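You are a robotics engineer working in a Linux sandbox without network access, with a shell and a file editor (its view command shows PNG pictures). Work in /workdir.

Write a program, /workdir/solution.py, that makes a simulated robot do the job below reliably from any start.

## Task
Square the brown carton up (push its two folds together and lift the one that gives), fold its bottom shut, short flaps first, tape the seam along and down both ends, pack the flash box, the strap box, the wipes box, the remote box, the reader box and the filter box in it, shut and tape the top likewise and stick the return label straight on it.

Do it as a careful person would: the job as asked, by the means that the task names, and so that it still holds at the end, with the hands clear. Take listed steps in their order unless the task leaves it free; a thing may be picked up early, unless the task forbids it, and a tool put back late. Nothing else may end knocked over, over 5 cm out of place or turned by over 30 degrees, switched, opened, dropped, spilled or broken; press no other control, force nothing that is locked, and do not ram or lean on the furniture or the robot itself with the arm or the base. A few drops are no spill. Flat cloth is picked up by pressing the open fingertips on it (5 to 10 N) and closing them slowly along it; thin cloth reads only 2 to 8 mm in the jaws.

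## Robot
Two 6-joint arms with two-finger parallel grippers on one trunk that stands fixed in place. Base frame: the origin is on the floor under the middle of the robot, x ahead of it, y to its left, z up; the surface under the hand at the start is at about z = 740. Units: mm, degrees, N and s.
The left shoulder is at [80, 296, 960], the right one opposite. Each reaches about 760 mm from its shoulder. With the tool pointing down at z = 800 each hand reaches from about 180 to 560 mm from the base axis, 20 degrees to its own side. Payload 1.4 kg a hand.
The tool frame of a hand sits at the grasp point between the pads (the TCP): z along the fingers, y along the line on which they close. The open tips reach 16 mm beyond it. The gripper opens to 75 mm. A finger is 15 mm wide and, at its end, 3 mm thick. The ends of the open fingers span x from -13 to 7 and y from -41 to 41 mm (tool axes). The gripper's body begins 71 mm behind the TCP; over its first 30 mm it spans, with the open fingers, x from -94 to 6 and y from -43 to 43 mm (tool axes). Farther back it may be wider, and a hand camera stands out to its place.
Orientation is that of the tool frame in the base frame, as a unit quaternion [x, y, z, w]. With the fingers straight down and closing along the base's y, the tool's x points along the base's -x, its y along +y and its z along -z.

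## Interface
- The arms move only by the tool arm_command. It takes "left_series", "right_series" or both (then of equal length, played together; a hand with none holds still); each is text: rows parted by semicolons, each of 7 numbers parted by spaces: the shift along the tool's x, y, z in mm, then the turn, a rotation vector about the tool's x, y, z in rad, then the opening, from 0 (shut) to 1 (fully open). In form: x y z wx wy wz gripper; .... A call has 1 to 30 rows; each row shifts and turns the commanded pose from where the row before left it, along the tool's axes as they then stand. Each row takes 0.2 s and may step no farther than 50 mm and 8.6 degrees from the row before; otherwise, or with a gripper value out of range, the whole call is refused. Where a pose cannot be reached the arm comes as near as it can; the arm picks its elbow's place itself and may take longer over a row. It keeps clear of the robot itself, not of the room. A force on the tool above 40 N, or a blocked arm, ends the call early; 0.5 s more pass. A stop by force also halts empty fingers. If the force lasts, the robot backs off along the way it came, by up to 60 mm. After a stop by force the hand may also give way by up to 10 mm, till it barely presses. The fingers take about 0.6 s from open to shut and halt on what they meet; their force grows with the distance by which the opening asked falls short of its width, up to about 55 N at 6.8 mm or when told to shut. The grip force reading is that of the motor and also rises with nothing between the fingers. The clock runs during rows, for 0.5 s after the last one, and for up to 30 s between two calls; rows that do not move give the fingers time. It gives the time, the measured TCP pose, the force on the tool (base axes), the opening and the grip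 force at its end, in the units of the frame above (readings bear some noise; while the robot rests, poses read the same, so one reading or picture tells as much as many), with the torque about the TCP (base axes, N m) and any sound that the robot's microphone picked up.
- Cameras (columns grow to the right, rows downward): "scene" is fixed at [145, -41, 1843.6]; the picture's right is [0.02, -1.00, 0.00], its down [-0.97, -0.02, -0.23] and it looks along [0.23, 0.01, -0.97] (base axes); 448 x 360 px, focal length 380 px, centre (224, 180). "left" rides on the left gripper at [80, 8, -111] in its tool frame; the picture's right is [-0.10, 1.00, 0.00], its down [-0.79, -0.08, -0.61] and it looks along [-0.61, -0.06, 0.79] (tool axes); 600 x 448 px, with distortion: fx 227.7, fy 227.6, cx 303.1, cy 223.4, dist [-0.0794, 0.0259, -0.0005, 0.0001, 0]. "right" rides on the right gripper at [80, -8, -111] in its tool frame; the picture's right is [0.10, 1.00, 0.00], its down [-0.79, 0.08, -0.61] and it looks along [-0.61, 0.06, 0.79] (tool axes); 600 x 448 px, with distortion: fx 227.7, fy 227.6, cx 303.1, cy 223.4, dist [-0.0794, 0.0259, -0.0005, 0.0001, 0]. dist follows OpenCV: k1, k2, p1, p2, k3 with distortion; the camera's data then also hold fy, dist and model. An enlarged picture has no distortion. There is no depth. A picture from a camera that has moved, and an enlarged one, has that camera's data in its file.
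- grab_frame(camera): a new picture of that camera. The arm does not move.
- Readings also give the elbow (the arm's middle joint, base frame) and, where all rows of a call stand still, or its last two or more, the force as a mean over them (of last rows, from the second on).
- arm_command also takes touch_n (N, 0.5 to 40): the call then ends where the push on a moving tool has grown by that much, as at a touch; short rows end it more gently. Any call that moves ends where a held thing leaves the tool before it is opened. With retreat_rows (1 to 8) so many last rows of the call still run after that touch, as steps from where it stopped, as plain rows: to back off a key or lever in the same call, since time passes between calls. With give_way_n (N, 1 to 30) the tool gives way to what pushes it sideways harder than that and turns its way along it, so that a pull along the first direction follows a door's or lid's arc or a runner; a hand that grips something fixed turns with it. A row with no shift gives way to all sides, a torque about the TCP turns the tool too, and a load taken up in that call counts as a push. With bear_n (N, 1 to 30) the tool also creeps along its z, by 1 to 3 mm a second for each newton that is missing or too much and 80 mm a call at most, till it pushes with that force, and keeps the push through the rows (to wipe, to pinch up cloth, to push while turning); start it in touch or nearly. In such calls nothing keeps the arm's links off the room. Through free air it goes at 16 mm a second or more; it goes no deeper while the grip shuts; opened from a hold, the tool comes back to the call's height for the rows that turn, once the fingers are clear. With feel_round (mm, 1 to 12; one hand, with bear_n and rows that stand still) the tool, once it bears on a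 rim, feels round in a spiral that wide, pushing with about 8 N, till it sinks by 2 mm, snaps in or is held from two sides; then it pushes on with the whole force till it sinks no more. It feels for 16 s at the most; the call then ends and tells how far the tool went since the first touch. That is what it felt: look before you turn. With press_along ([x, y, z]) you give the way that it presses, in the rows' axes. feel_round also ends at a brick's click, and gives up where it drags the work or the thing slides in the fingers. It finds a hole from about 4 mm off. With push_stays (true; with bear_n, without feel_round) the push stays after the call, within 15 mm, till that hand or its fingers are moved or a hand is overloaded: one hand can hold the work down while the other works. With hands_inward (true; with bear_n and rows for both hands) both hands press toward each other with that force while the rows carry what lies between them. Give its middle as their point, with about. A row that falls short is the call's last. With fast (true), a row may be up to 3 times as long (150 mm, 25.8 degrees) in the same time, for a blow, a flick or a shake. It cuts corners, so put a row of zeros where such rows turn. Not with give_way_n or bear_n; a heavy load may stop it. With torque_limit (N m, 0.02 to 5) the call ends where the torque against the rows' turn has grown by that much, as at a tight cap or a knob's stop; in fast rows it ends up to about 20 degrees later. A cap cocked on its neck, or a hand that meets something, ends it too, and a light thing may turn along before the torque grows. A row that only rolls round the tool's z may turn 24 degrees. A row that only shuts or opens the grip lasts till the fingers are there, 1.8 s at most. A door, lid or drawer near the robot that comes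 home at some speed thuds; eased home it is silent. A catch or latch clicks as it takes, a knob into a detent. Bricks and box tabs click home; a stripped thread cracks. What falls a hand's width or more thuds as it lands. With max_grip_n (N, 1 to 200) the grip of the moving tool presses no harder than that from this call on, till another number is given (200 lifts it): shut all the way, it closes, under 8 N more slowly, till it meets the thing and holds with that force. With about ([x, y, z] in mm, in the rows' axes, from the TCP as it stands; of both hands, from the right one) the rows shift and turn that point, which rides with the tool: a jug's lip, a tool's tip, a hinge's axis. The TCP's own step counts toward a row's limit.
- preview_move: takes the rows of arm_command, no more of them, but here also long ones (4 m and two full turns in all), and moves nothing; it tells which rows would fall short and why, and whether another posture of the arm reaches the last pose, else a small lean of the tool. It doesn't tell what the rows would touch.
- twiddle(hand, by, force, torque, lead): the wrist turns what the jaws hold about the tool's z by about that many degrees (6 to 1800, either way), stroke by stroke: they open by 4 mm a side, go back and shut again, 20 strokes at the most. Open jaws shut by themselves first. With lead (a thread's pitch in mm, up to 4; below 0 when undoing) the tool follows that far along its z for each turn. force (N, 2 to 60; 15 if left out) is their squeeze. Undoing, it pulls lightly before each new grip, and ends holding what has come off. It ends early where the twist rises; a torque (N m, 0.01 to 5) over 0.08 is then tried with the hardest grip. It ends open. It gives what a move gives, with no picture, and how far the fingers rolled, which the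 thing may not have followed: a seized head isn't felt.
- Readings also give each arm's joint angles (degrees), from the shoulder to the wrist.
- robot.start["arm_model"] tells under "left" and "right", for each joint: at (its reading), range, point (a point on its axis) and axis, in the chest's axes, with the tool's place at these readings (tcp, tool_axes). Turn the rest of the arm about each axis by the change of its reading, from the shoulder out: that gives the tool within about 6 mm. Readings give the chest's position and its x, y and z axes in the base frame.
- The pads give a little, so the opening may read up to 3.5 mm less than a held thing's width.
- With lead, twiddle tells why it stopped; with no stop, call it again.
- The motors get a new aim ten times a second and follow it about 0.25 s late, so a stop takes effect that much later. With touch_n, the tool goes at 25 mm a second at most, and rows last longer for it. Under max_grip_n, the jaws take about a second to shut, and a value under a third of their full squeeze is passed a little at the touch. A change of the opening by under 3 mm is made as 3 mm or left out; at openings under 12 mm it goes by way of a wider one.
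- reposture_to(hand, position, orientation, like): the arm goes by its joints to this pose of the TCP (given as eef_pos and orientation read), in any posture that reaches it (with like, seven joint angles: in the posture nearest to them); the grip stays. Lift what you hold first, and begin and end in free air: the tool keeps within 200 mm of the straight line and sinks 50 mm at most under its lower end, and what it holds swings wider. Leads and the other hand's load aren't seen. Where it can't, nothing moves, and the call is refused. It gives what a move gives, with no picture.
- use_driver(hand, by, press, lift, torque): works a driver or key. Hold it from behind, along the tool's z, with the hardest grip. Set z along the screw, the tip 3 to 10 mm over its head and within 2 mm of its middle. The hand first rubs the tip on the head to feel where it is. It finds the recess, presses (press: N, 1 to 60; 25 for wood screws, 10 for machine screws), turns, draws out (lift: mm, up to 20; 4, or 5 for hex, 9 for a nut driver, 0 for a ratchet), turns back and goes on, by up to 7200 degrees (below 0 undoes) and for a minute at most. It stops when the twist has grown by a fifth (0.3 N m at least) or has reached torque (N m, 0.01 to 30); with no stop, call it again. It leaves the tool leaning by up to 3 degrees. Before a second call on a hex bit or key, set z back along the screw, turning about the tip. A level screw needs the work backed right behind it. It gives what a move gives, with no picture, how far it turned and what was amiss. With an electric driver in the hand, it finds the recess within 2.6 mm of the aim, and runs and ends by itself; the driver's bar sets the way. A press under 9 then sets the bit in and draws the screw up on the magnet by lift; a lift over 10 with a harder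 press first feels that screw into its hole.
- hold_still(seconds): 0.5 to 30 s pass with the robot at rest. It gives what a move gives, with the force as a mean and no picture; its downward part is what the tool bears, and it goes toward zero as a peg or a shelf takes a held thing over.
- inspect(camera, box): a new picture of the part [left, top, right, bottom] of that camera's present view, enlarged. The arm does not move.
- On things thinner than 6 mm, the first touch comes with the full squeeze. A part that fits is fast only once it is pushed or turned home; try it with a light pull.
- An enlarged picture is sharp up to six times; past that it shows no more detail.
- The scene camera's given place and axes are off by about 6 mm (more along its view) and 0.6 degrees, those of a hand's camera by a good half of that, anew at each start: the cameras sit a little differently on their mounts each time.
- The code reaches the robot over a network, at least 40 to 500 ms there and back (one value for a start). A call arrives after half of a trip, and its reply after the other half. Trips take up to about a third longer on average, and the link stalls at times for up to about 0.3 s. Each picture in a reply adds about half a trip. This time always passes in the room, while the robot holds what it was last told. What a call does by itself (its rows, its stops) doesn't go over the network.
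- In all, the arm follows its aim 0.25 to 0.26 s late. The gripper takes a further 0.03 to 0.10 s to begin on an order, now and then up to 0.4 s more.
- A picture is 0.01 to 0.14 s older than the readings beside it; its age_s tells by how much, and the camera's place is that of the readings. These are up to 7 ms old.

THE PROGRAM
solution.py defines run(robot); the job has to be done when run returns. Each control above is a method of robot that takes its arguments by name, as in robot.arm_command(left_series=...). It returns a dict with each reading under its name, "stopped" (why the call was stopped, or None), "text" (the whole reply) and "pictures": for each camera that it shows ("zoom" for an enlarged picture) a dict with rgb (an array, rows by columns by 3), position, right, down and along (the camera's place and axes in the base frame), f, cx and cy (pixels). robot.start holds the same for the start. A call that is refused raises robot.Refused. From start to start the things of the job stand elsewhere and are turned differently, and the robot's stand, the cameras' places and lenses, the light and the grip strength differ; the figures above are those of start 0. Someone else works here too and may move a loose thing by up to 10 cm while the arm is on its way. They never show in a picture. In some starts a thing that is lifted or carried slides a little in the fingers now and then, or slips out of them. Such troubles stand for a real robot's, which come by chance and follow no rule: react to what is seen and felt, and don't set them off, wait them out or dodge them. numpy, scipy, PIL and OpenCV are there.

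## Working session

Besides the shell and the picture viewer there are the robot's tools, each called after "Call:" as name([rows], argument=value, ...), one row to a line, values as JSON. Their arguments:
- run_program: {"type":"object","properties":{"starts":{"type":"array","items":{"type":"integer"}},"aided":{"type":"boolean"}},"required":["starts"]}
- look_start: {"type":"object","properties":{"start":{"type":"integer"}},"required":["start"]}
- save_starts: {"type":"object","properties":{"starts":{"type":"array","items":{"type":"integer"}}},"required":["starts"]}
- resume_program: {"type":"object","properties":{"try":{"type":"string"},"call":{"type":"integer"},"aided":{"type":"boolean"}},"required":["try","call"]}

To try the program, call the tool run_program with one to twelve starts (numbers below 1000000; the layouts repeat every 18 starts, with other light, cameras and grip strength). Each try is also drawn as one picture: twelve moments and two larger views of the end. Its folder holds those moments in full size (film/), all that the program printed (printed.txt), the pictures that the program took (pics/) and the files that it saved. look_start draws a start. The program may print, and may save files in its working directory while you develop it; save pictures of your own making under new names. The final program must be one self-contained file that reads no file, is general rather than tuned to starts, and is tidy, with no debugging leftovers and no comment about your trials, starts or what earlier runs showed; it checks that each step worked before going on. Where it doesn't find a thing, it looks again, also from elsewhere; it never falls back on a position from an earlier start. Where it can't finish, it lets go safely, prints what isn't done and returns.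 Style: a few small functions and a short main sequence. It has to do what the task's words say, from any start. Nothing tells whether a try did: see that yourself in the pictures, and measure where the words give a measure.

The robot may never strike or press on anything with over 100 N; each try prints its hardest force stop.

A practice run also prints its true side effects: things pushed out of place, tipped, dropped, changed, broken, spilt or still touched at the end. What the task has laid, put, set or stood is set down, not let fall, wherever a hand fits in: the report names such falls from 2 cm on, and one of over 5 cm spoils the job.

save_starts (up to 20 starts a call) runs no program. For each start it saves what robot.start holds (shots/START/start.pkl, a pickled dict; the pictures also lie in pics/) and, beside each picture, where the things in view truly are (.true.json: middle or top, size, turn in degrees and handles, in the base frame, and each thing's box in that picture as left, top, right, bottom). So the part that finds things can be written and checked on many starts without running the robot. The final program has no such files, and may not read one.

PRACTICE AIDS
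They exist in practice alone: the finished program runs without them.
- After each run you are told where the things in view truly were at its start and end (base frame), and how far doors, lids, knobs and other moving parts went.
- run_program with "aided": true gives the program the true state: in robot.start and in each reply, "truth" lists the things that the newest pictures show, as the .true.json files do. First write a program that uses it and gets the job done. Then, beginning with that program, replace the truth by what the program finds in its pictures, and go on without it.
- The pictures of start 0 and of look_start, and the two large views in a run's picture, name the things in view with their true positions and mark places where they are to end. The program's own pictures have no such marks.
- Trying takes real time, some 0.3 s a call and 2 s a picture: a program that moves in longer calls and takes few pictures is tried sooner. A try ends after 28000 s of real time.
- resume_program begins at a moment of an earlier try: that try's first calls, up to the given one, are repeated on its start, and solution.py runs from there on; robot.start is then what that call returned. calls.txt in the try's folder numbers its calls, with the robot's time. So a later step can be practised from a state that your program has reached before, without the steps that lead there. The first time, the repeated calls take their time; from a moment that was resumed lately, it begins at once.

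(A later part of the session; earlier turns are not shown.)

```bash
cd /workdir; ls runs/003_start3 runs/003_start3/*; cat runs/003_start3/calls.txt; head -c 3000 runs/003_start3/printed.txt; cat > solution.py <<'E'
import numpy as np
from PIL import Image
def run(robot):
    s=robot.start
    for i,b in enumerate([[150,0,235,55],[235,0,320,55],[150,45,235,110],[235,45,320,110]]):
        r=robot.inspect(camera='scene',box=b)
E
```

```text
runs/003_start3/calls.txt
runs/003_start3/film.png
runs/003_start3/printed.txt
runs/003_start3/solution.py

runs/003_start3:
calls.txt
film
film.png
pics
printed.txt
solution.py

runs/003_start3/film:
00_0s.png
01_0s.png
02_0s.png
03_0s.png
04_0s.png
05_0s.png
06_5s.png
07_5s.png
08_5s.png
09_5s.png
10_5s.png
11_5s.png

runs/003_start3/pics:
000_left.json
000_left.png
000_right.json
000_right.png
000_scene.json
000_scene.png
001_zoom.json
001_zoom.png
002_zoom.json
002_zoom.png
003_zoom.json
003_zoom.png
004_zoom.json
004_zoom.png
005_zoom.json
005_zoom.png
006_zoom.json
006_zoom.png
007_zoom.json
007_zoom.png
008_zoom.json
008_zoom.png
009_zoom.json
009_zoom.png
1 0.2 s inspect
2 0.8 s inspect
3 1.4 s inspect
4 2.0 s inspect
5 2.6 s inspect
6 3.2 s inspect
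7 3.8 s inspect
8 4.4 s inspect
9 5.0 s inspect
[{'name': 'brown carton', 'centre': [500.0, 205.0, 742.0], 'size': [220.0, 101.0, 4.0], 'yaw': -90.0, 'tilt': 0, 'foot_top_z': [740.0, 743.0]}, {'name': 'flash box', 'centre': [448.0, 382.0, 764.0], 'size': [52.0, 88.0, 40.0], 'yaw': 95.0, 'tilt': 0, 'foot_top_z': [744.0, 784.0]}, {'name': 'brown carton inside', 'top': [455.0, 205.0, 818.0], 'size': [208.0, 138.0], 'yaw': -90.0}, {'name': 'strap box', 'centre': [439.0, 472.0, 760.0], 'size': [44.0, 90.0, 32.0], 'yaw': 95.0, 'tilt': 0, 'foot_top_z': [744.0, 776.0]}, {'name': 'wipes box', 'centre': [652.0, 401.0, 758.0], 'size': [48.0, 76.0, 28.0], 'yaw': 95.0, 'tilt': 0, 'foot_top_z': [744.0, 772.0]}, {'name': 'remote box', 'centre': [651.0, 492.0, 757.0], 'size': [40.0, 74.0, 26.0], 'yaw': 95.0, 'tilt': 0, 'foot_top_z': [744.0, 770.0]}, {'name': 'reader box', 'centre': [549.0, 482.0, 755.0], 'size': [42.0, 66.0, 22.0], 'yaw': 95.0, 'tilt': 0, 'foot_top_z': [744.0, 766.0]}, {'name': 'filter box', 'centre': [552.0, 392.0, 754.0], 'size': [54.0, 54.0, 20.0], 'yaw': 95.0, 'tilt': 0, 'foot_top_z': [744.0, 764.0]}, {'name': 'return label', 'centre': [574.0, -310.0, 815.0], 'size': [76.0, 114.0, 0.0], 'yaw': -90.0, 'tilt': 0, 'foot_top_z': [814.0, 816.0]}, {'name': 'brown carton back bottom flap', 'centre': [411.0, 55.0, 751.0], 'handles': [[381.0, 19.0, 751.0]], 'moves': 'turns', 'axis': [0.0, -1.0, 0.0], 'pivot': [449.0, 55.0, 751.0], 'now': 0.0, 'shut_open': [90.0, 0.0]}, {'name': 'brown carton front bottom flap', 'centre': [411.0, 205.0, 742.0], 'handles': [[381.0, 241.0, 742.0]], 'moves': 'turns', 'axis': [0.0, 1.0, 0.0], 'pivot': [449.0, 205.0, 742.0], 'now': 0.0, 'shut_open': [90.0, 0.0]}, {'name': 'brown carton back wall', 'centre': [500.0, 55.0, 751.0], 'moves': 'turns',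 'axis': [-1.0, 0.0, 0.0], 'pivot': [500.0, -55.0, 749.0], 'now': 178.0, 'shut_open': [90.0, 0.0]}, {'name': 'brown carton left bottom flap', 'centre': [415.0, 240.0, 748.0], 'handles': [[385.0, 216.0, 749.0]], 'moves': 'turns', 'axis': [0.0, -1.0, 0.03], 'pivot': [453.0, 240.0, 748.0], 'now': 0.0, 'shut_open': [90.0, 0.0]}, {'name': 'brown carton left wall', 'centre': [500.0, 240.0, 748.0], 'moves': 'turns', 'axis': [-1.0, 0.0, 0.0], 'pivot': [500.0, 165.0, 749.0], 'now': 2.0, 'shut_open': [90.0, 0.0]}, {'name': 'brown carton back top flap', 'centre': [589.0, 55.0, 751.0], 'handles': [[619.0, 55.0, 751.0]], 'moves': 'turns', 'axis': [0.0, 1.0, 0.0], 'pivot': [551.0, 55.0, 751.0], 'now': 0.0, 'shut_open': [90.0, 0.0]}, {'name': 'red tape gun', 'centre': [525.0, -155.0, 769.0], 'size': [307.0, 125.0, 58.0], 'yaw': 10.0, 'tilt': 0, 'foot_top_z': [740.0, 798.0], 'handles': [[436.0, -188.0, 769.0]]}]
2.19 times; it has an f, cx and cy of its own
{'position': array([ 273.5,   85.9, 1814.7]), 'right': array([-0.0435, -0.9991,  0.    ]), 'down': array([-0.9796,  0.0427, -0.1963]), 'along': array([ 0.1961, -0.0085, -0.9805]), 'f': 954.5, 'cx': 281.9, 'cy': 393.4, 'age_s': 0.073} (360, 448, 3)
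4.27 times; it has an f, cx and cy of its ow
```

Call:
run_program(starts=[0], aided=true)

```text
start 0: the program ran to its end; ended at 1 s after 4 calls; force stops 0; side effects: none; picture: runs/004_start0/film.png
truly, at the start (base frame, mm): brown carton middle [400.0, 5.0, 742.0], turned -90.0 degrees; flash box middle [530.0, 314.0, 764.0], turned -90.0 degrees; brown carton inside top [355.0, 5.0, 818.0], turned -90.0 degrees; strap box middle [530.0, 224.0, 760.0], turned -90.0 degrees; wipes box middle [325.0, 314.0, 758.0], turned -90.0 degrees; remote box middle [317.0, 224.0, 757.0], turned -90.0 degrees; reader box middle [420.0, 224.0, 755.0], turned -90.0 degrees; filter box middle [425.0, 314.0, 754.0], turned -90.0 degrees; return label middle [474.0, -510.0, 815.0], turned -90.0 degrees; brown carton front bottom flap middle [311.0, 5.0, 742.0], turned to 0.0 degrees (shut 90.0, open 0.0); brown carton left bottom flap middle [315.0, 40.0, 748.0], turned to 0.0 degrees (shut 90.0, open 0.0); brown carton back bottom flap middle [311.0, -145.0, 751.0], turned to 0.0 degrees (shut 90.0, open 0.0); brown carton left wall middle [400.0, 40.0, 748.0], turned to 2.0 degrees (shut 90.0, open 0.0); brown carton back wall middle [400.0, -145.0, 751.0], turned to 178.0 degrees (shut 90.0, open 0.0); loan tray middle [425.0, 270.0, 746.0], turned -90.0 degrees; brown carton front top flap middle [489.0, 5.0, 742.0], turned to 0.0 degrees (shut 90.0, open 0.0)
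truly, at the end (base frame, mm): brown carton middle [400.0, 5.0, 742.0], turned -90.0 degrees; flash box middle [530.0, 314.0, 764.0], turned -90.0 degrees; brown carton inside top [355.0, 5.0, 818.0], turned -90.0 degrees; strap box middle [530.0, 224.0, 760.0], turned -90.0 degrees; wipes box middle [325.0, 314.0, 758.0], turned -90.0 degrees; remote box middle [317.0, 224.0, 757.0], turned -90.0 degrees; reader box middle [420.0, 224.0, 755.0], turned -90.0 degrees; filter box middle [425.0, 314.0, 754.0], turned -90.0 degrees; return label middle [474.0, -510.0, 815.0], turned -90.0 degrees; brown carton front bottom flap middle [311.0, 5.0, 742.0], turned to 0.0 degrees (shut 90.0, open 0.0); brown carton left bottom flap middle [315.0, 40.0, 748.0], turned to 0.0 degrees (shut 90.0, open 0.0); brown carton back bottom flap middle [311.0, -145.0, 751.0], turned to 0.0 degrees (shut 90.0, open 0.0); brown carton left wall middle [400.0, 40.0, 748.0], turned to 2.0 degrees (shut 90.0, open 0.0); brown carton back wall middle [400.0, -145.0, 751.0], turned to 178.0 degrees (shut 90.0, open 0.0); loan tray middle [425.0, 270.0, 746.0], turned -90.0 degrees; brown carton front top flap middle [489.0, 5.0, 742.0], turned to 0.0 degrees (shut 90.0, open 0.0)
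truly, parts that move: brown carton front bottom flap turns from 90 (shut) to 0 (open) degrees: 0 at the start, 0 to 0 on the way, 0 at the end; brown carton left bottom flap turns from 90 (shut) to 0 (open) degrees: 0 at the start, 0 to 0 on the way, 0 at the end; brown carton back bottom flap turns from 90 (shut) to 0 (open) degrees: 0 at the start, 0 to 0 on the way, 0 at the end; brown carton left wall turns from 90 (shut) to 0 (open) degrees: 2 at the start, 2 to 2 on the way, 2 at the end; brown carton back wall turns from 90 (shut) to 0 (open) degrees: 178 at the start, 178 to 178 on the way, 178 at the end; brown carton front top flap turns from 90 (shut) to 0 (open) degrees: 0 at the start, 0 to 0 on the way, 0 at the end
```

```bash
cd /workdir; mkdir -p tools; cat > tools/mont.py <<'E'
#!/usr/bin/env python3
"""mont.py out cols scale files..."""
import sys
from PIL import Image, ImageDraw
out,cols,sc=sys.argv[1],int(sys.argv[2]),float(sys.argv[3]); fs=sys.argv[4:]
ims=[Image.open(f).convert('RGB') for f in fs]
ims=[i.resize((int(i.width*sc),int(i.height*sc)),Image.LANCZOS) for i in ims]
W=max(i.width for i in ims);H=max(i.height for i in ims)
m=Image.new('RGB',(W*cols,H*((len(ims)+cols-1)//cols)))
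d=ImageDraw.Draw(m)
for k,i in enumerate(ims):
    m.paste(i,((k%cols)*W,(k//cols)*H)); d.text(((k%cols)*W+2,(k//cols)*H+2),fs[k].split('/')[-1][:-4],fill=(0,255,255))
m.save(out)
E
chmod +x tools/mont.py; tools/mont.py pics/m.png 2 1.6 runs/004_start0/pics/00[1-4]_zoom.png; tools/mont.py pics/m2.png 2 1.5 runs/003_start3/pics/00[6-9]_zoom.png
```

```text
(no output)
```

View /workdir/pics/m.png

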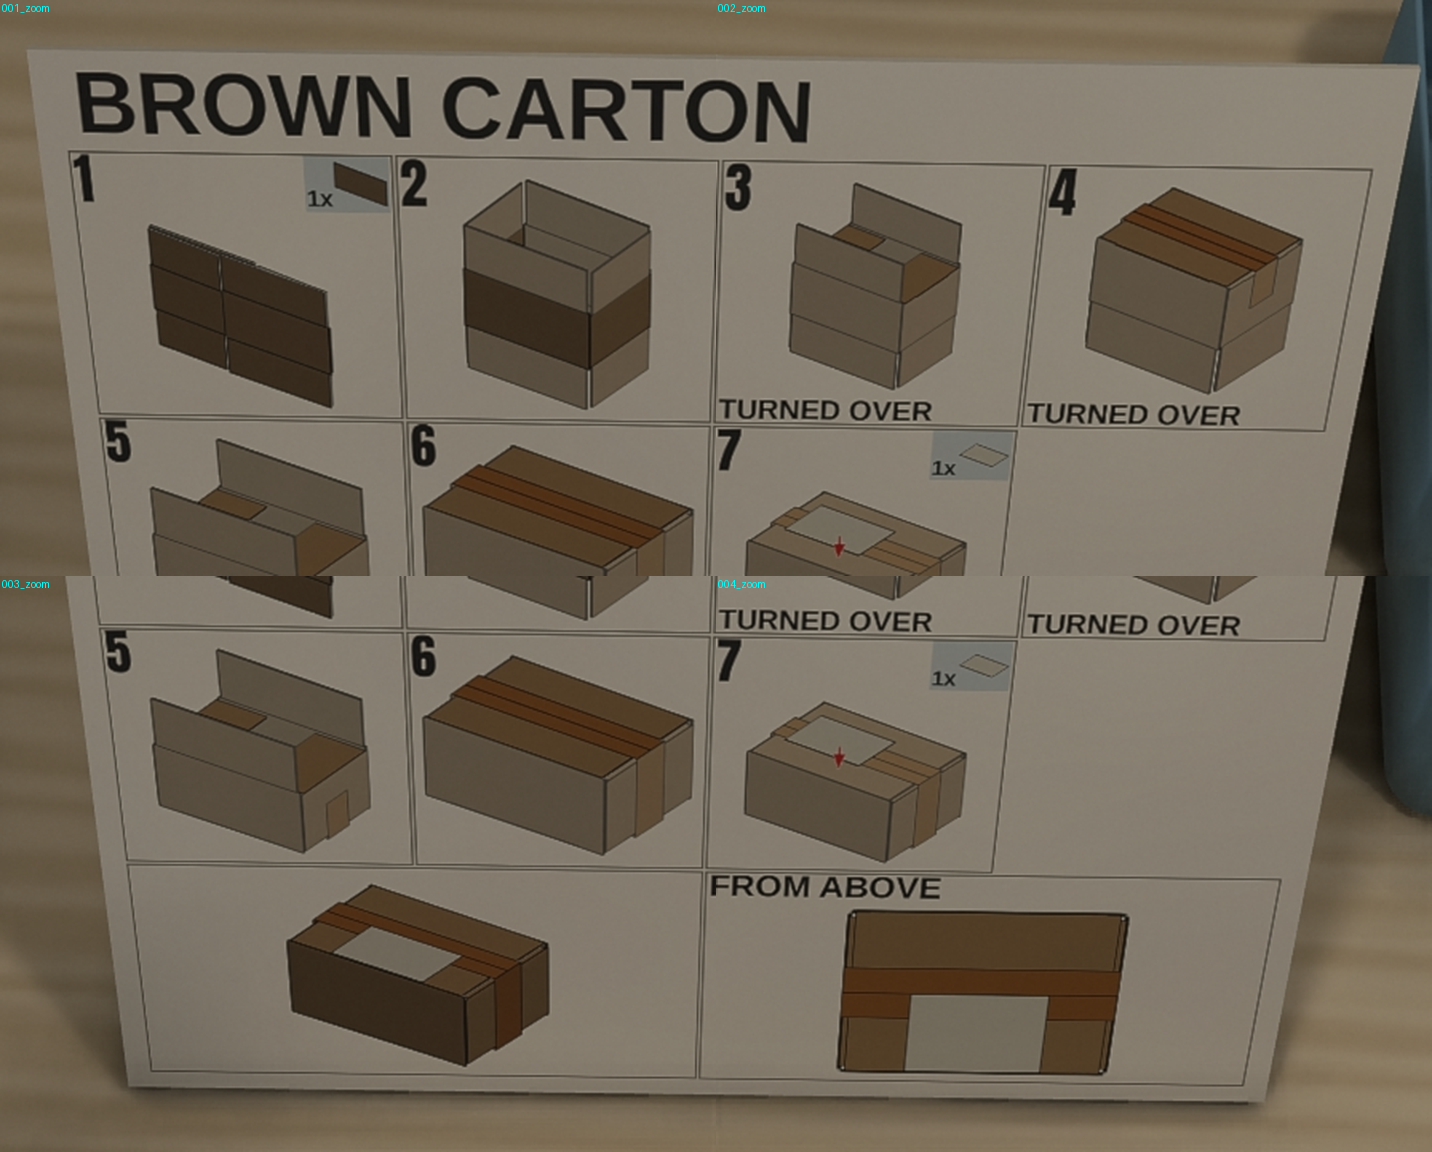

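View /workdir/pics/m2.png

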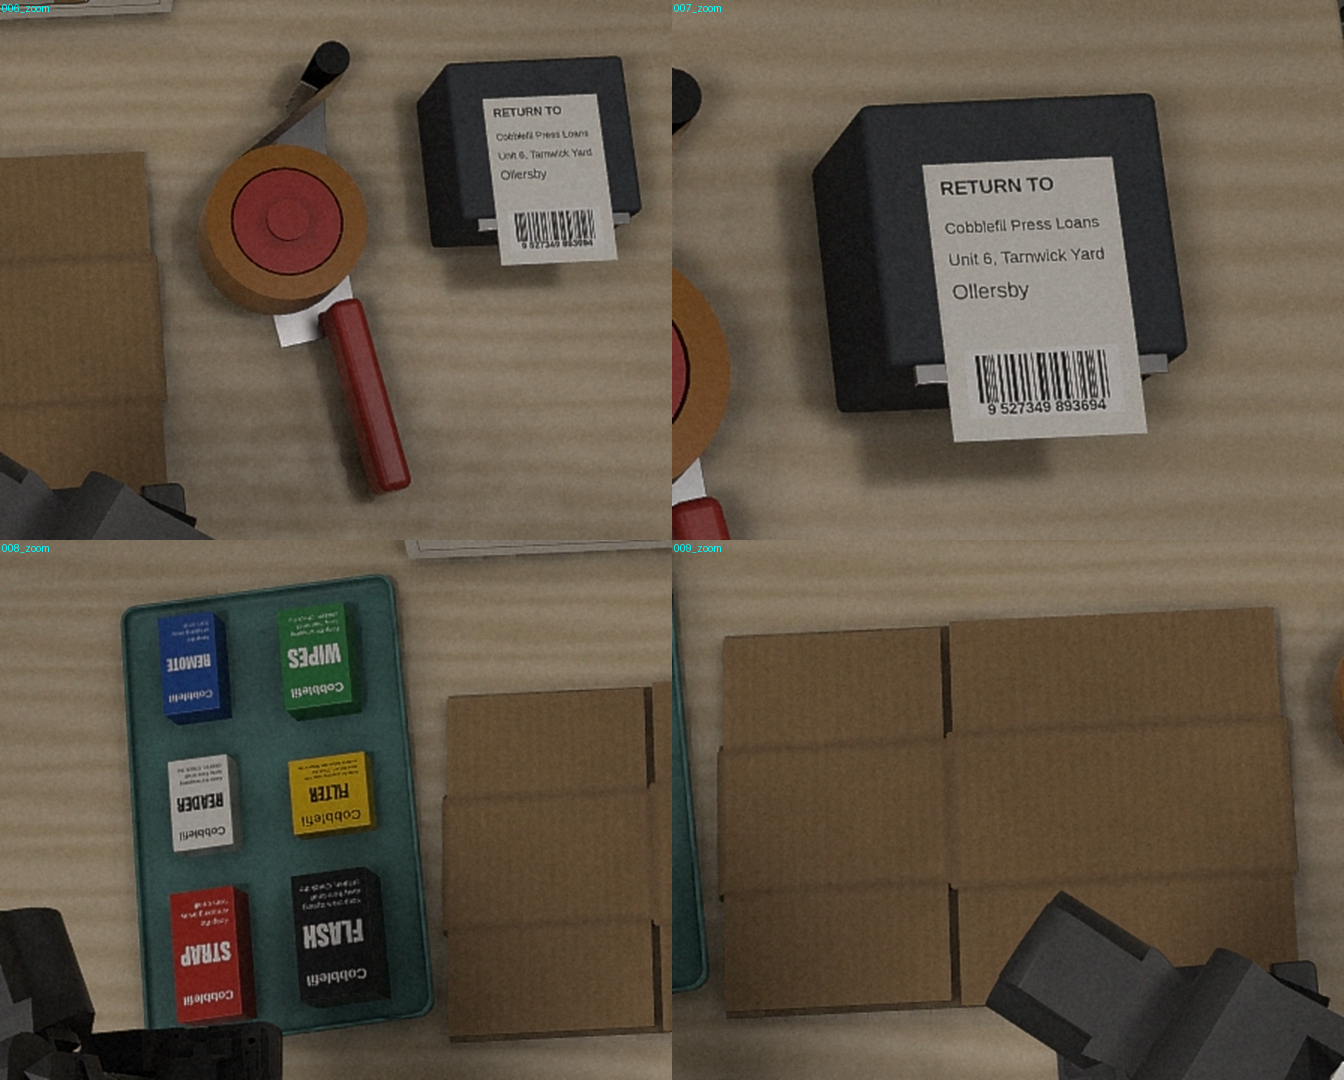

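View /workdir/runs/004_start0/film.png

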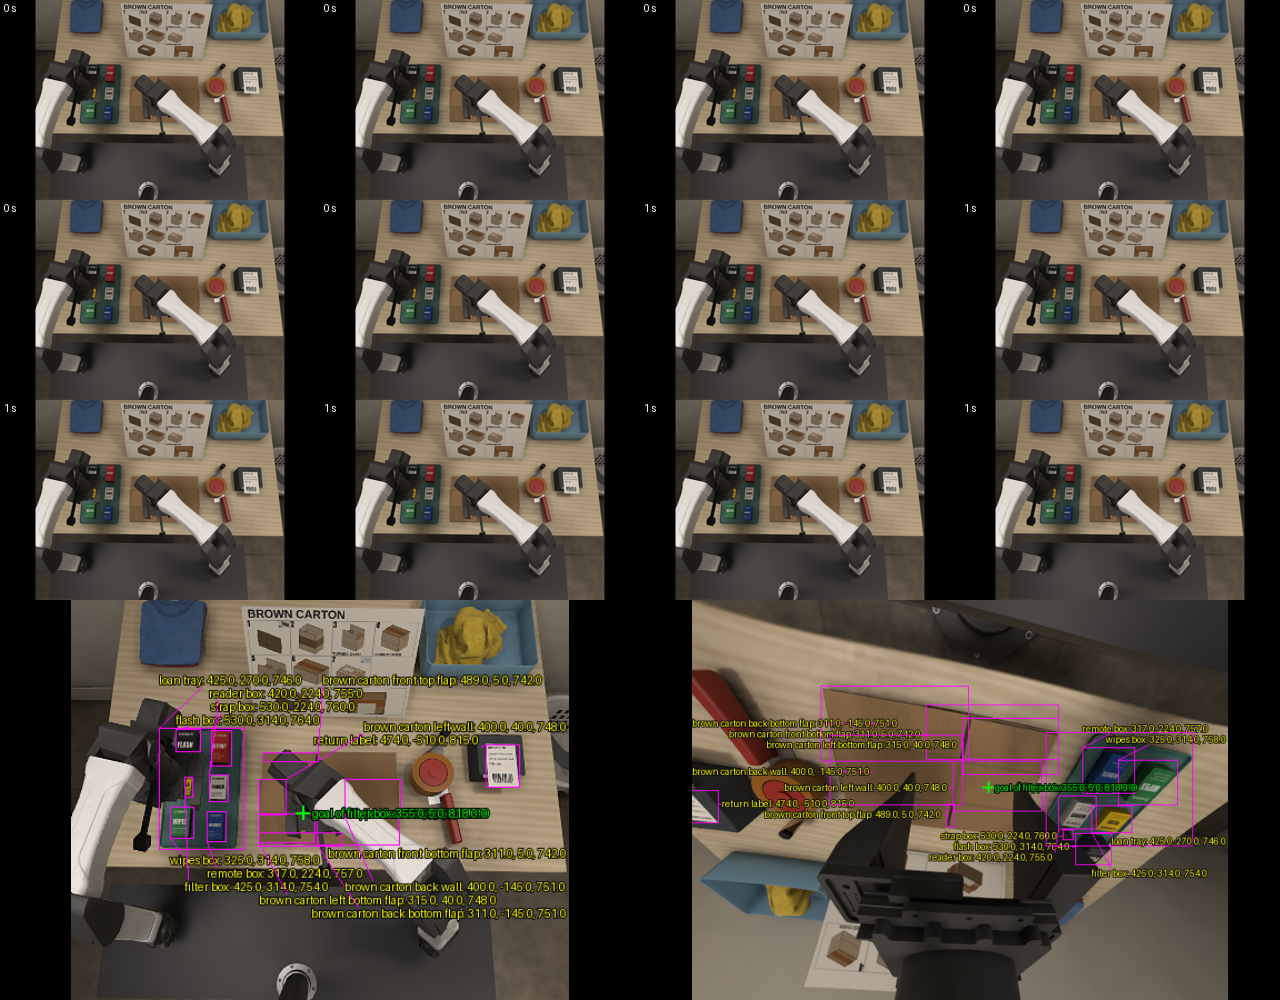

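```bash
cd /workdir; cat > solution.py <<'E'
import numpy as np, time
from PIL import Image
from scipy.spatial.transform import Rotation as Rot
def run(robot):
    s=robot.start
    print([a for a in dir(robot) if not a.startswith('__')])
    def show(r):
        print({k:v for k,v in r.items() if k not in('pictures','truth','text')})
        print(r['text']); print(list(r.get('pictures',{})), time.time())
    print(time.time())
    show(robot.arm_command(right_series='0 0 -20 0 0 0 1;0 0 -20 0 0 0 1'))
    show(robot.arm_command(right_series='0 0 0 0 0 0 1;0 0 0 0 0 0 1'))
    show(robot.arm_command(right_series='0 0 0 0 0 0 1;0 0 0 0 0 0 1',left_series='0 0 0 0 0 0 0;0 0 0 0 0 0 0'))
    show(robot.arm_command(right_series='0 0 20 0 0 0 1;0 0 20 0 0 0 1'))
    show(robot.hold_still(seconds=0.5))
    show(robot.preview_move(right_series='-200 0 0 0 0 0 1;-200 0 0 0 0 0 1'))
    show(robot.reposture_to(hand='right',position=[400,-200,950],orientation=[0,1,0,0]))
    show(robot.grab_frame(camera='right'))
    show(robot.grab_frame(camera='scene'))
E
```

```text
(no output)
```

Call:
run_program(starts=[16], aided=true)

```text
start 16: the program ran to its end; ended at 7 s after 9 calls; force stops 0; side effects: none; picture: runs/005_start16/film.png
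truly, at the start (base frame, mm): brown carton middle [500.0, 48.0, 742.0], turned -92.0 degrees; flash box middle [553.0, 377.0, 764.0], turned -85.0 degrees; brown carton inside top [455.0, 49.0, 818.0], turned -92.0 degrees; strap box middle [562.0, 287.0, 760.0], turned -85.0 degrees; wipes box middle [349.0, 358.0, 758.0], turned -85.0 degrees; remote box middle [350.0, 267.0, 757.0], turned -85.0 degrees; reader box middle [452.0, 277.0, 755.0], turned -85.0 degrees; filter box middle [449.0, 367.0, 754.0], turned -85.0 degrees; return label middle [540.0, -485.0, 815.0], turned -71.0 degrees; brown carton back bottom flap middle [407.0, -100.0, 751.0], turned to 0.0 degrees (shut 90.0, open 0.0); brown carton front bottom flap middle [411.0, 50.0, 742.0], turned to 0.0 degrees (shut 90.0, open 0.0); loan tray middle [453.0, 323.0, 746.0], turned -85.0 degrees; brown carton left bottom flap middle [416.0, 85.0, 748.0], turned to 0.0 degrees (shut 90.0, open 0.0); brown carton back wall middle [496.0, -102.0, 751.0], turned to 178.0 degrees (shut 90.0, open 0.0); brown carton left wall middle [501.0, 83.0, 748.0], turned to 2.0 degrees (shut 90.0, open 0.0); brown carton back top flap middle [585.0, -104.0, 751.0], turned to 0.0 degrees (shut 90.0, open 0.0)
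truly, at the end (base frame, mm): brown carton middle [500.0, 48.0, 742.0], turned -92.0 degrees; flash box middle [553.0, 377.0, 764.0], turned -85.0 degrees; brown carton inside top [455.0, 49.0, 818.0], turned -92.0 degrees; strap box middle [562.0, 287.0, 760.0], turned -85.0 degrees; wipes box middle [349.0, 358.0, 758.0], turned -85.0 degrees; remote box middle [350.0, 267.0, 757.0], turned -85.0 degrees; reader box middle [452.0, 277.0, 755.0], turned -85.0 degrees; filter box middle [449.0, 367.0, 754.0], turned -85.0 degrees; return label middle [540.0, -485.0, 815.0], turned -71.0 degrees; brown carton back bottom flap middle [407.0, -100.0, 751.0], turned to 0.0 degrees (shut 90.0, open 0.0); red tape gun middle [490.0, -307.0, 769.0], turned 5.0 degrees; brown carton back wall middle [496.0, -102.0, 751.0], turned to 178.0 degrees (shut 90.0, open 0.0); loan tray middle [453.0, 323.0, 746.0], turned -85.0 degrees; brown carton back top flap middle [585.0, -104.0, 751.0], turned to 0.0 degrees (shut 90.0, open 0.0); brown carton left bottom flap middle [416.0, 85.0, 748.0], turned to 0.0 degrees (shut 90.0, open 0.0); brown carton front bottom flap middle [411.0, 50.0, 742.0], turned to 0.0 degrees (shut 90.0, open 0.0)
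truly, parts that move: brown carton back bottom flap turns from 90 (shut) to 0 (open) degrees: 0 at the start, 0 to 0 on the way, 0 at the end; brown carton front bottom flap turns from 90 (shut) to 0 (open) degrees: 0 at the start, 0 to 0 on the way, 0 at the end; brown carton left bottom flap turns from 90 (shut) to 0 (open) degrees: 0 at the start, 0 to 0 on the way, 0 at the end; brown carton back wall turns from 90 (shut) to 0 (open) degrees: 178 at the start, 178 to 178 on the way, 178 at the end; brown carton left wall turns from 90 (shut) to 0 (open) degrees: 2 at the start, 2 to 2 on the way, 2 at the end; brown carton back top flap turns from 90 (shut) to 0 (open) degrees: 0 at the start, 0 to 0 on the way, 0 at the end; brown carton left top flap turns from 90 (shut) to 0 (open) degrees: 0 at the start, 0 to 0 on the way, 0 at the end
.9]
right_orientation: [-0.002, 1.0, 0.001, -0.004]
right_wrist_force: [0.4, -0.1, 1.4]
right_mean force: [0.22, 0.4, 0.36]
right_wrist_torque: [-0.01, 0.02, -0.02]
right_gripper_width: 75.1
right_grip_force: 0.0
right_joint angles: [48.0, 24.8, 0.0, 79.8, 75.6, 89.6, 47.7]
right_elbow: [148.1, -203.0, 1200.1]
chest position: [-0.2, 0.1, 960.1]
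chest axes: [[1.0, 0.0, 0.0], [0.0, 1.0, 0.0], [0.0, 0.0, 1.0]]
[] 1798382853.6073825
{'stopped': None, 'right hand would fall short': 'row 1, 2 (row 1: joint 4 at its end (1 is at the shoulder); short by 99.0 mm and 0.0 degrees; no clear posture reaches the last pose from here)'}
right hand would fall short: row 1, 2 (row 1: joint 4 at its end (1 is at the shoulder); short by 99.0 mm and 0.0 degrees; no clear posture reaches the last pose from here)
[] 1798382853.8296735
{'stopped': None, 't': 6.8, 'left_eef_pos': [299.5, 256.8, 955.9], 'left_orientation': [-0.001, 1.0, -0.004, 0.0], 'left_wrist_force': [-0.5, 0.4, -0.2], 'left_wrist_torque': [0.01, 0.0, -0.01], 'left_gripper_width': 0.0, 'left_grip_force': 41.8, 'left_joint angles': [8.4, 3.4, 0.0, 106.6, 69.9, 89.7, 8.5], 'left_elbow': [94.9, 295.1, 1224.0], 'right_eef_pos': [402.2, -201.9, 950.0], 'right_orientation': [0.004, 1.0, -0.002, 0.003], 'right_wrist_force': [-0.8, 0.3, -0.1], 'right_wrist_torque': [0.01, -0.03, -0.06], 'right_gripper_width': 75.1, 'right_grip_force': 0.1, 'right_joint angles': [14.4, 28.1, 0.0, 76.2, 75.3, 90.3, 14.9], 'right_elbow': [200.0, -264.0, 1193.0], 'chest position': [-0.2, 0.0, 960.1], 'chest axes': [[1.0, -0.0001, 0.0], [0.0001, 1.0, 0.0001], [0.0, -0.0001, 1.0]]}
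t: 6.8
left_eef_pos: [299.5, 256.8, 955.9]
left_orientation: [-0.001, 1.0, -0.004, 0.0]
left_wrist_force: [-0.5, 0.4, -0.2]
left_wrist_torque: [0.01, 0.0, -0.01]
left_gripper_width: 0.0
left_grip_force: 41.8
left_joint angles: [8.4, 3.4, 0.0, 106.6, 69.9, 89.7, 8.5]
left_elbow: [94.9, 295.1, 1224.0]
right_eef_pos: [402.2, -201.9, 950.0]
right_orientation: [0.004, 1.0, -0.002, 0.003]
right_wrist_force: [-0.8, 0.3, -0.1]
right_wrist_torque: [0.01, -0.03, -0.06]
right_gripper_width: 75.1
right_grip_force: 0.1
right_joint angles: [14.4, 28.1, 0.0, 76.2, 75.3, 90.3, 14.9]
right_elbow: [200.0, -264.0, 1193.0]
chest position: [-0.2, 0.0, 960.1]
chest axes: [[1.0, -0.0001, 0.0], [0.0001, 1.0, 0.0001], [0.0, -0.0001, 1.0]]
[] 1798382854.3637242
{'stopped': None, 'taken': ''}
taken
['right'] 1798382854.9823217
{'stopped': None, 'taken': ''}
taken
['scene'] 1798382855.319698
```

```bash
cd /workdir; d=$(ls -d runs/* | tail -1); cat $d/calls.txt; cut -c1-900 $d/printed.txt; ls $d/pics
```

```text
1 1.0 s arm_command
2 2.0 s arm_command
3 3.4 s arm_command
4 4.4 s arm_command
5 5.5 s hold_still
6 5.6 s preview_move
7 6.8 s reposture_to
8 6.9 s grab_frame
9 7.0 s grab_frame
['Refused', '_answer', '_n', 'start']
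1798382851.4115098
{'stopped': None, 't': 1.0, 'left_eef_pos': [299.5, 257.2, 955.9], 'left_orientation': [-0.001, 1.0, -0.004, 0.001], 'left_wrist_force': [0.0, -0.2, 0.0], 'left_wrist_torque': [-0.02, 0.0, -0.03], 'left_gripper_width': 75.1, 'left_grip_force': 0.1, 'left_joint angles': [8.4, 3.3, 0.0, 106.6, 69.9, 89.7, 8.5], 'left_elbow': [94.9, 295.1, 1224.0], 'right_eef_pos': [270.7, -15.5, 996.7], 'right_orientation': [-0.003, 1.0, 0.004, -0.001], 'right_wrist_force': [-0.2, -0.6, -2.1], 'right_wrist_torque': [0.03, 0.01, 0.0], 'right_gripper_width': 75.1, 'right_grip_force': 0.1, 'right_joint angles': [48.0, 25.0, 0.0, 70.2, 84.5, 89.6, 47.7], 'right_elbow': [148.1, -202.0, 1198.9], "right joints allow a turn about the tool's z of": [70.0, -170.0], 'chest position': [-0.2, 0.1, 960.1], 'chest axes': [[1.0, 0.0, 0.0], [0.0, 1.0, 0.0], [0.0, 0.0, 1.0]]}
t: 1.0
left_eef_pos: [299.5, 257.2, 955.9]
left_orientation: [-0.001, 1.0, -0.004, 0.001]
left_wrist_force: [0.0, -0.2, 0.0]
left_wrist_torque: [-0.02, 0.0, -0.03]
left_gripper_width: 75.1
left_grip_force: 0.1
left_joint angles: [8.4, 3.3, 0.0, 106.6, 69.9, 89.7, 8.5]
left_elbow: [94.9, 295.1, 1224.0]
right_eef_pos: [270.7, -15.5, 996.7]
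right_orientation: [-0.003, 1.0, 0.004, -0.001]
right_wrist_force: [-0.2, -0.6, -2.1]
right_wrist_torque: [0.03, 0.01, 0.0]
right_gripper_width: 75.1
right_grip_force: 0.1
right_joint angles: [48.0, 25.0, 0.0, 70.2, 84.5, 89.6, 47.7]
right_elbow: [148.1, -202.0, 1198.9]
right joints allow a turn about the tool's z of: [70.0, -170.0]
chest position: [-0.2, 0.1, 960.1]
chest axes: [[1.0, 0.0, 0.0], [0.0, 1.0, 0.0], [0.0, 0.0, 1.0]]
[] 1798382851.8491483
{'stopped': None, 't': 2.0, 'left_eef_pos': [299.5, 257.2, 955.9], 'left_orientation': [-0.001, 1.0, -0.004, 0.001], 'left_wrist_force': [-0.3, 0.3, -0.1], 'left_mean force': [0.09, 0.15, 0.15], 'left_wrist_torque': [-0.02, 0.0, -0.02], 'left_gripper_width': 75.1, 'left_grip_force': 0.1, 'left_joint angles': [8.4, 3.4, 0.0, 106.6, 69.9, 89.7, 8.5], 'left_elbow': [94.9, 295.1, 1224.0], 'right_eef_pos': [270.9, -15.4, 996.8], 'right_orientation': [-0.003, 1.0, 0.004, 0.0], 'right_wrist_force': [-0.6, -0.5, -0.5], 'right_mean force': [-0.47, -0.56, -0.34], 'right_wrist_torque': [-0.02, 0.0, -0.01], 'right_gripper_width': 75.1, 'right_grip_force': 0.0, 'right_joint angles': [48.0, 24.9, 0.0, 70.2, 84.5, 89.6, 47.6], 'right_elbow': [148.1, -202.0, 1198.9], "right joints allow a turn about the tool's z of": [70.0, -170.0], 'chest position': [-0.2, 0.1, 960.1], 'chest axes': [[1.0, 0.0, 0.0], [
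t: 2.0
left_eef_pos: [299.5, 257.2, 955.9]
left_orientation: [-0.001, 1.0, -0.004, 0.001]
left_wrist_force: [-0.3, 0.3, -0.1]
left_mean force: [0.09, 0.15, 0.15]
left_wrist_torque: [-0.02, 0.0, -0.02]
left_gripper_width: 75.1
left_grip_force: 0.1
left_joint angles: [8.4, 3.4, 0.0, 106.6, 69.9, 89.7, 8.5]
left_elbow: [94.9, 295.1, 1224.0]
right_eef_pos: [270.9, -15.4, 996.8]
right_orientation: [-0.003, 1.0, 0.004, 0.0]
right_wrist_force: [-0.6, -0.5, -0.5]
right_mean force: [-0.47, -0.56, -0.34]
right_wrist_torque: [-0.02, 0.0, -0.01]
right_gripper_width: 75.1
right_grip_force: 0.0
right_joint angles: [48.0, 24.9, 0.0, 70.2, 84.5, 89.6, 47.6]
right_elbow: [148.1, -202.0, 1198.9]
right joints allow a turn about the tool's z of: [70.0, -170.0]
chest position: [-0.2, 0.1, 960.1]
chest axes: [[1.0, 0.0, 0.0], [0.0, 1.0, 0.0], [0.0, 0.0, 1.0]]
[] 1798382852.247515
{'stopped': None, 't': 3.4, 'left_eef_pos': [299.5, 257.0, 955.9], 'left_orientation': [-0.001, 1.0, -0.004, 0.001], 'left_wrist_force': [-0.9, 0.7, -0.2], 'left_mean force': [-0.06, 0.04, -0.02], 'left_wrist_torque': [-0.02, 0.0, 0.04], 'left_gripper_width': 0.0, 'left_grip_force': 41.6, 'left_joint angles': [8.4, 3.4, 0.0, 106.6, 69.9, 89.7, 8.5], 'left_elbow': [94.9, 295.1, 1224.0], 'right_eef_pos': [270.9, -15.4, 996.8], 'right_orientation': [-0.003, 1.0, 0.005, 0.0], 'right_wrist_force': [-0.4, -0.1, 0.2], 'right_mean force': [-0.54, -0.49, -0.25], 'right_wrist_torque': [-0.02, 0.0, 0.0], 'right_gripper_width': 75.1, 'right_grip_force': 0.0, 'right_joint angles': [48.0, 25.0, 0.0, 70.2, 84.5, 89.6, 47.6], 'right_elbow': [148.1, -202.0, 1198.9], "left joints allow a turn about the tool's z of": [130.0, -110.0], "right joints allow a turn about the tool's z of": [70.0, -170.0], 'chest
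t: 3.4
left_eef_pos: [299.5, 257.0, 955.9]
left_orientation: [-0.001, 1.0, -0.004, 0.001]
left_wrist_force: [-0.9, 0.7, -0.2]
left_mean force: [-0.06, 0.04, -0.02]
left_wrist_torque: [-0.02, 0.0, 0.04]
left_gripper_width: 0.0
left_grip_force: 41.6
left_joint angles: [8.4, 3.4, 0.0, 106.6, 69.9, 89.7, 8.5]
left_elbow: [94.9, 295.1, 1224.0]
right_eef_pos: [270.9, -15.4, 996.8]
right_orientation: [-0.003, 1.0, 0.005, 0.0]
right_wrist_force: [-0.4, -0.1, 0.2]
right_mean force: [-0.54, -0.49, -0.25]
right_wrist_torque: [-0.02, 0.0, 0.0]
right_gripper_width: 75.1
right_grip_force: 0.0
right_joint angles: [48.0, 25.0, 0.0, 70.2, 84.5, 89.6, 47.6]
right_elbow: [148.1, -202.0, 1198.9]
left joints allow a turn about the tool's z of: [130.0, -110.0]
right joints allow a turn about the tool's z of: [70.0, -170.0]
chest position: [-0.2, 0.1, 960.1]
chest axes: [[1.0, 0.0, 0.0], [0.0, 1.0, 0.0], [0.0, 0.0, 1.0]]
[] 1798382852.7825797
{'stopped': None, 't': 4.4, 'left_eef_pos': [299.5, 257.2, 955.9], 'left_orientation': [-0.001, 1.0, -0.004, 0.001], 'left_wrist_force': [-0.1, 0.4, 0.7], 'left_wrist_torque': [-0.02, 0.02, -0.05], 'left_gripper_width': 0.0, 'left_grip_force': 41.7, 'left_joint angles': [8.4, 3.4, 0.0, 106.6, 69.9, 89.7, 8.5], 'left_elbow': [94.9, 295.1, 1224.0], 'right_eef_pos': [271.8, -15.7, 956.2], 'right_orientation': [-0.002, 1.0, 0.002, -0.004], 'right_wrist_force': [2.1, 1.6, 0.3], 'right_wrist_torque': [-0.02, 0.01, -0.01], 'right_gripper_width': 75.1, 'right_grip_force': 0.2, 'right_joint angles': [47.9, 24.8, 0.0, 79.8, 75.5, 89.6, 47.7], 'right_elbow': [148.1, -203.0, 1200.1], "right joints allow a turn about the tool's z of": [70.0, -170.0], 'chest position': [-0.2, 0.1, 960.1], 'chest axes': [[1.0, 0.0, 0.0], [0.0, 1.0, 0.0], [0.0, 0.0, 1.0]]}
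t: 4.4
left_eef_pos: [299.5, 257.2, 955.9]
left_orientation: [-0.001, 1.0, -0.004, 0.001]
left_wrist_force: [-0.1, 0.4, 0.7]
left_wrist_torque: [-0.02, 0.02, -0.05]
left_gripper_width: 0.0
left_grip_force: 41.7
left_joint angles: [8.4, 3.4, 0.0, 106.6, 69.9, 89.7, 8.5]
left_elbow: [94.9, 295.1, 1224.0]
right_eef_pos: [271.8, -15.7, 956.2]
right_orientation: [-0.002, 1.0, 0.002, -0.004]
right_wrist_force: [2.1, 1.6, 0.3]
right_wrist_torque: [-0.02, 0.01, -0.01]
right_gripper_width: 75.1
right_grip_force: 0.2
right_joint angles: [47.9, 24.8, 0.0, 79.8, 75.5, 89.6, 47.7]
right_elbow: [148.1, -203.0, 1200.1]
right joints allow a turn about the tool's z of: [70.0, -170.0]
chest position: [-0.2, 0.1, 960.1]
chest axes: [[1.0, 0.0, 0.0], [0.0, 1.0, 0.0], [0.0, 0.0, 1.0]]
[] 1798382853.198833
{'stopped': None, 't': 5.5, 'left_eef_pos': [299.5, 257.1, 955.9], 'left_orientation': [-0.001, 1.0, -0.004, 0.001], 'left_wrist_force': [-0.1, -0.4, -0.9], 'left_mean force': [0.26, 0.09, -0.31], 'left_wrist_torque': [0.02, 0.0, 0.01], 'left_gripper_width': 0.0, 'left_grip_force': 41.9, 'left_joint angles': [8.4, 3.4, 0.0, 106.6, 69.9, 89.7, 8.5], 'left_elbow': [94.9, 295.1, 1224.0], 'right_eef_pos': [271.3, -15.5, 955.9], 'right_orientation': [-0.002, 1.0, 0.001, -0.004], 'right_wrist_force': [0.4, -0.1, 1.4], 'right_mean force': [0.22, 0.4, 0.36], 'right_wrist_torque': [-0.01, 0.02, -0.02], 'right_gripper_width': 75.1, 'right_grip_force': 0.0, 'right_joint angles': [48.0, 24.8, 0.0, 79.8, 75.6, 89.6, 47.7], 'right_elbow': [148.1, -203.0, 1200.1], 'chest position': [-0.2, 0.1, 960.1], 'chest axes': [[1.0, 0.0, 0.0], [0.0, 1.0, 0.0], [0.0, 0.0, 1.0]]}
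t: 5.5
left_eef_pos: [299.5, 257.1, 955.9]
left_orientation: [-0.001, 1.0, -0.004, 0.001]
left_wrist_force: [-0.1, -0.4, -0.9]
left_mean force: [0.26, 0.09, -0.31]
left_wrist_torque: [0.02, 0.0, 0.01]
left_gripper_width: 0.0
left_grip_force: 41.9
left_joint angles: [8.4, 3.4, 0.0, 106.6, 69.9, 89.7, 8.5]
left_elbow: [94.9, 295.1, 1224.0]
right_eef_pos: [271.3, -15.5, 955.9]
right_orientation: [-0.002, 1.0, 0.001, -0.004]
right_wrist_force: [0.4, -0.1, 1.4]
right_mean force: [0.22, 0.4, 0.36]
right_wrist_torque: [-0.01, 0.02, -0.02]
right_gripper_width: 75.1
right_grip_force: 0.0
right_joint angles: [48.0, 24.8, 0.0, 79.8, 75.6, 89.6, 47.7]
right_elbow: [148.1, -203.0, 1200.1]
chest position: [-0.2, 0.1, 960.1]
chest axes: [[1.0, 0.0, 0.0], [0.0, 1.0, 0.0], [0.0, 0.0, 1.0]]
[] 1798382853.6073825
{'stopped': None, 'right hand would fall short': 'row 1, 2 (row 1: joint 4 at its end (1 is at the shoulder); short by 99.0 mm and 0.0 degrees; no clear posture reaches the last pose from here)'}
right hand would fall short: row 1, 2 (row 1: joint 4 at its end (1 is at the shoulder); short by 99.0 mm and 0.0 degrees; no clear posture reaches the last pose from here)
[] 1798382853.8296735
{'stopped': None, 't': 6.8, 'left_eef_pos': [299.5, 256.8, 955.9], 'left_orientation': [-0.001, 1.0, -0.004, 0.0], 'left_wrist_force': [-0.5, 0.4, -0.2], 'left_wrist_torque': [0.01, 0.0, -0.01], 'left_gripper_width': 0.0, 'left_grip_force': 41.8, 'left_joint angles': [8.4, 3.4, 0.0, 106.6, 69.9, 89.7, 8.5], 'left_elbow': [94.9, 295.1, 1224.0], 'right_eef_pos': [402.2, -201.9, 950.0], 'right_orientation': [0.004, 1.0, -0.002, 0.003], 'right_wrist_force': [-0.8, 0.3, -0.1], 'right_wrist_torque': [0.01, -0.03, -0.06], 'right_gripper_width': 75.1, 'right_grip_force': 0.1, 'right_joint angles': [14.4,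 28.1, 0.0, 76.2, 75.3, 90.3, 14.9], 'right_elbow': [200.0, -264.0, 1193.0], 'chest position': [-0.2, 0.0, 960.1], 'chest axes': [[1.0, -0.0001, 0.0], [0.0001, 1.0, 0.0001], [0.0, -0.0001, 1.0]]}
t: 6.8
left_eef_pos: [299.5, 256.8, 955.9]
left_orientation: [-0.001, 1.0, -0.004, 0.0]
left_wrist_force: [-0.5, 0.4, -0.2]
left_wrist_torque: [0.01, 0.0, -0.01]
left_gripper_width: 0.0
left_grip_force: 41.8
left_joint angles: [8.4, 3.4, 0.0, 106.6, 69.9, 89.7, 8.5]
left_elbow: [94.9, 295.1, 1224.0]
right_eef_pos: [402.2, -201.9, 950.0]
right_orientation: [0.004, 1.0, -0.002, 0.003]
right_wrist_force: [-0.8, 0.3, -0.1]
right_wrist_torque: [0.01, -0.03, -0.06]
right_gripper_width: 75.1
right_grip_force: 0.1
right_joint angles: [14.4, 28.1, 0.0, 76.2, 75.3, 90.3, 14.9]
right_elbow: [200.0, -264.0, 1193.0]
chest position: [-0.2, 0.0, 960.1]
chest axes: [[1.0, -0.0001, 0.0], [0.0001, 1.0, 0.0001], [0.0, -0.0001, 1.0]]
[] 1798382854.3637242
{'stopped': None, 'taken': ''}
taken
['right'] 1798382854.9823217
{'stopped': None, 'taken': ''}
taken
['scene'] 1798382855.319698
000_left.json
000_left.png
000_right.json
000_right.png
000_scene.json
000_scene.png
009_right.json
009_right.png
010_scene.json
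010_scene.png
```

```bash
cd /workdir; mkdir -p dev; cat > dev/kin.py <<'E'
import numpy as np
from scipy.spatial.transform import Rotation as Rot
D=np.pi/180
def unit(v):
    v=np.asarray(v,float); return v/np.linalg.norm(v)
def rot(axis,deg):
    return Rot.from_rotvec(unit(axis)*deg*D).as_matrix()
X,Y,Z=np.eye(3)
DOWN=np.diag([-1.,1,-1])
LO=np.array([-148,-88,2,-88,2,-118.]);HI=np.array([173,118,175,88,178,118.])
def base(side): return np.array([60.,300. if side=='left' else -300.,960.])
def fk(side,q,links=False):
    s=1 if side=='left' else -1
    az=-s*q[0]*D
    r=np.array([np.cos(az),np.sin(az),0]); t=np.array([-np.sin(az),np.cos(az),0])
    d=lambda a: r*np.sin(a*D)+Z*np.cos(a*D)
    sh=base(side)+20*r
    el=sh+264*d(q[1])
    a=q[1]+q[2]
    wr=el+245*d(a)+60*d(a-90)
    a+=q[3]
    w=wr+73.9*d(a)
    n=d(a-90)
    R=np.column_stack([-n,t,d(a)])
    R=rot(n*s,q[4]-90)@R
    R=R@rot(Z,-s*q[5])
    p=w+R@np.array([43.9,0,166.4])
    if links: return [sh,el,wr,w,w+R[:,2]*95,p]
    return p,R
def ik(side,p,R):
    """joint angles (deg), unclipped; None when out of reach"""
    s=1 if side=='left' else -1
    w=p-R@np.array([43.9,0,166.4])-base(side)
    az=np.arctan2(w[1],w[0])
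    r=np.array([np.cos(az),np.sin(az),0]); t=np.array([-np.sin(az),np.cos(az),0])
    z=R[:,2]
    a=np.arctan2(z@r,z[2])/D
    if a<-60: a+=360
    d=lambda a: r*np.sin(a*D)+Z*np.cos(a*D)
    q5=90+s*np.arcsin(np.clip(z@t,-1,1))/D
    n=d(a-90)
    R0=rot(n*s,q5-90)@np.column_stack([-n,t,d(a)])
    M=R0.T@R
    q6=-s*np.arctan2(M[1,0],M[0,0])/D
    v=w-73.9*d(a)-20*r
    u,h=v@r,v[2]; L=np.hypot(u,h); F=np.hypot(245,60)
    c=(L*L-264**2-F*F)/(2*264*F)
    if abs(c)>1: return None
    e=np.arccos(c)
    q2=(np.arctan2(u,h)-np.arctan2(F*np.sin(e),264+F*np.cos(e)))/D
    q3=e/D+np.arctan2(60,245)/D
    return np.array([-s*az/D,q2,q3,a-q2-q3,q5,q6])
def margin(side,p,R):
    q=ik(side,p,R)
    if q is None: return -99
    return min((q-LO).min(),(HI-q).min(),q[2]-20)
def six(q7): return np.array([q7[i] for i in (0,1,3,4,5,6)])
E
python3 - <<'E'
import sys; sys.path.insert(0,'dev')
from kin import *
import pickle
np.set_printoptions(precision=2,suppress=True)
for i in (0,3,9,11):
    d=pickle.load(open(f'shots/{i}/start.pkl','rb'))
    for s in('left','right'):
        m=d['arm_model'][s]
        q=six(m['at']); p,R=fk(s,q)
        Rm=Rot.from_quat(d[s+'_orientation']).as_matrix()
        print(s,p-d[s+'_eef_pos'],Rot.from_matrix(R@Rm.T).as_rotvec()/D, ik(s,p,R)-q)
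# generic check vs. product of exponentials
for s in('left','right'):
    m=d['arm_model'][s]; q=np.array([30,20,0,60,30,50,70.]); 
    p=np.array(m['tcp']);R=np.array(m['tool_axes']).T
    for j in range(6,-1,-1):
        if j==2: continue
        Q=rot(m['axis'][j],q[j]-m['at'][j]); p=Q@(p-m['point'][j])+m['point'][j]; R=Q@R
    p2,R2=fk(s,six(q)); print(p+[0,0,960]-p2,Rot.from_matrix(R@R2.T).as_rotvec()/D,ik(s,p2,R2))
E
```

```text
left [ 0.03 -0.18  0.16] [-0.03  0.06 -0.05] [-0.  0. -0.  0.  0. -0.]
right [ 0.08 -0.05 -0.12] [ 0.04 -0.   -0.06] [ 0. -0. -0.  0.  0.  0.]
left [0.06 0.09 0.03] [-0.    0.05  0.01] [ 0. -0.  0. -0.  0.  0.]
right [ 0.22 -0.03 -0.  ] [0.05 0.02 0.  ] [ 0. -0.  0.  0.  0.  0.]
left [ 0.28 -0.16  0.03] [ 0.04  0.05 -0.04] [ 0. -0.  0. -0.  0.  0.]
right [ 0.21 -0.25 -0.01] [-0.    0.08 -0.03] [ 0.  0. -0.  0.  0.  0.]
left [ 0.09  0.06 -0.09] [-0.05 -0.05  0.1 ] [ 0.  0.  0. -0.  0. -0.]
right [0.12 0.02 0.01] [-0.03 -0.1   0.02] [ 0. -0. -0.  0.  0.  0.]
[-0.05  0.01 -0.06] [-0.    0.01  0.  ] [30. 20. 60. 30. 50. 70.]
[-0.06  0.02 -0.  ] [ 0.  0. -0.] [30. 20. 60. 30. 50. 70.]
```

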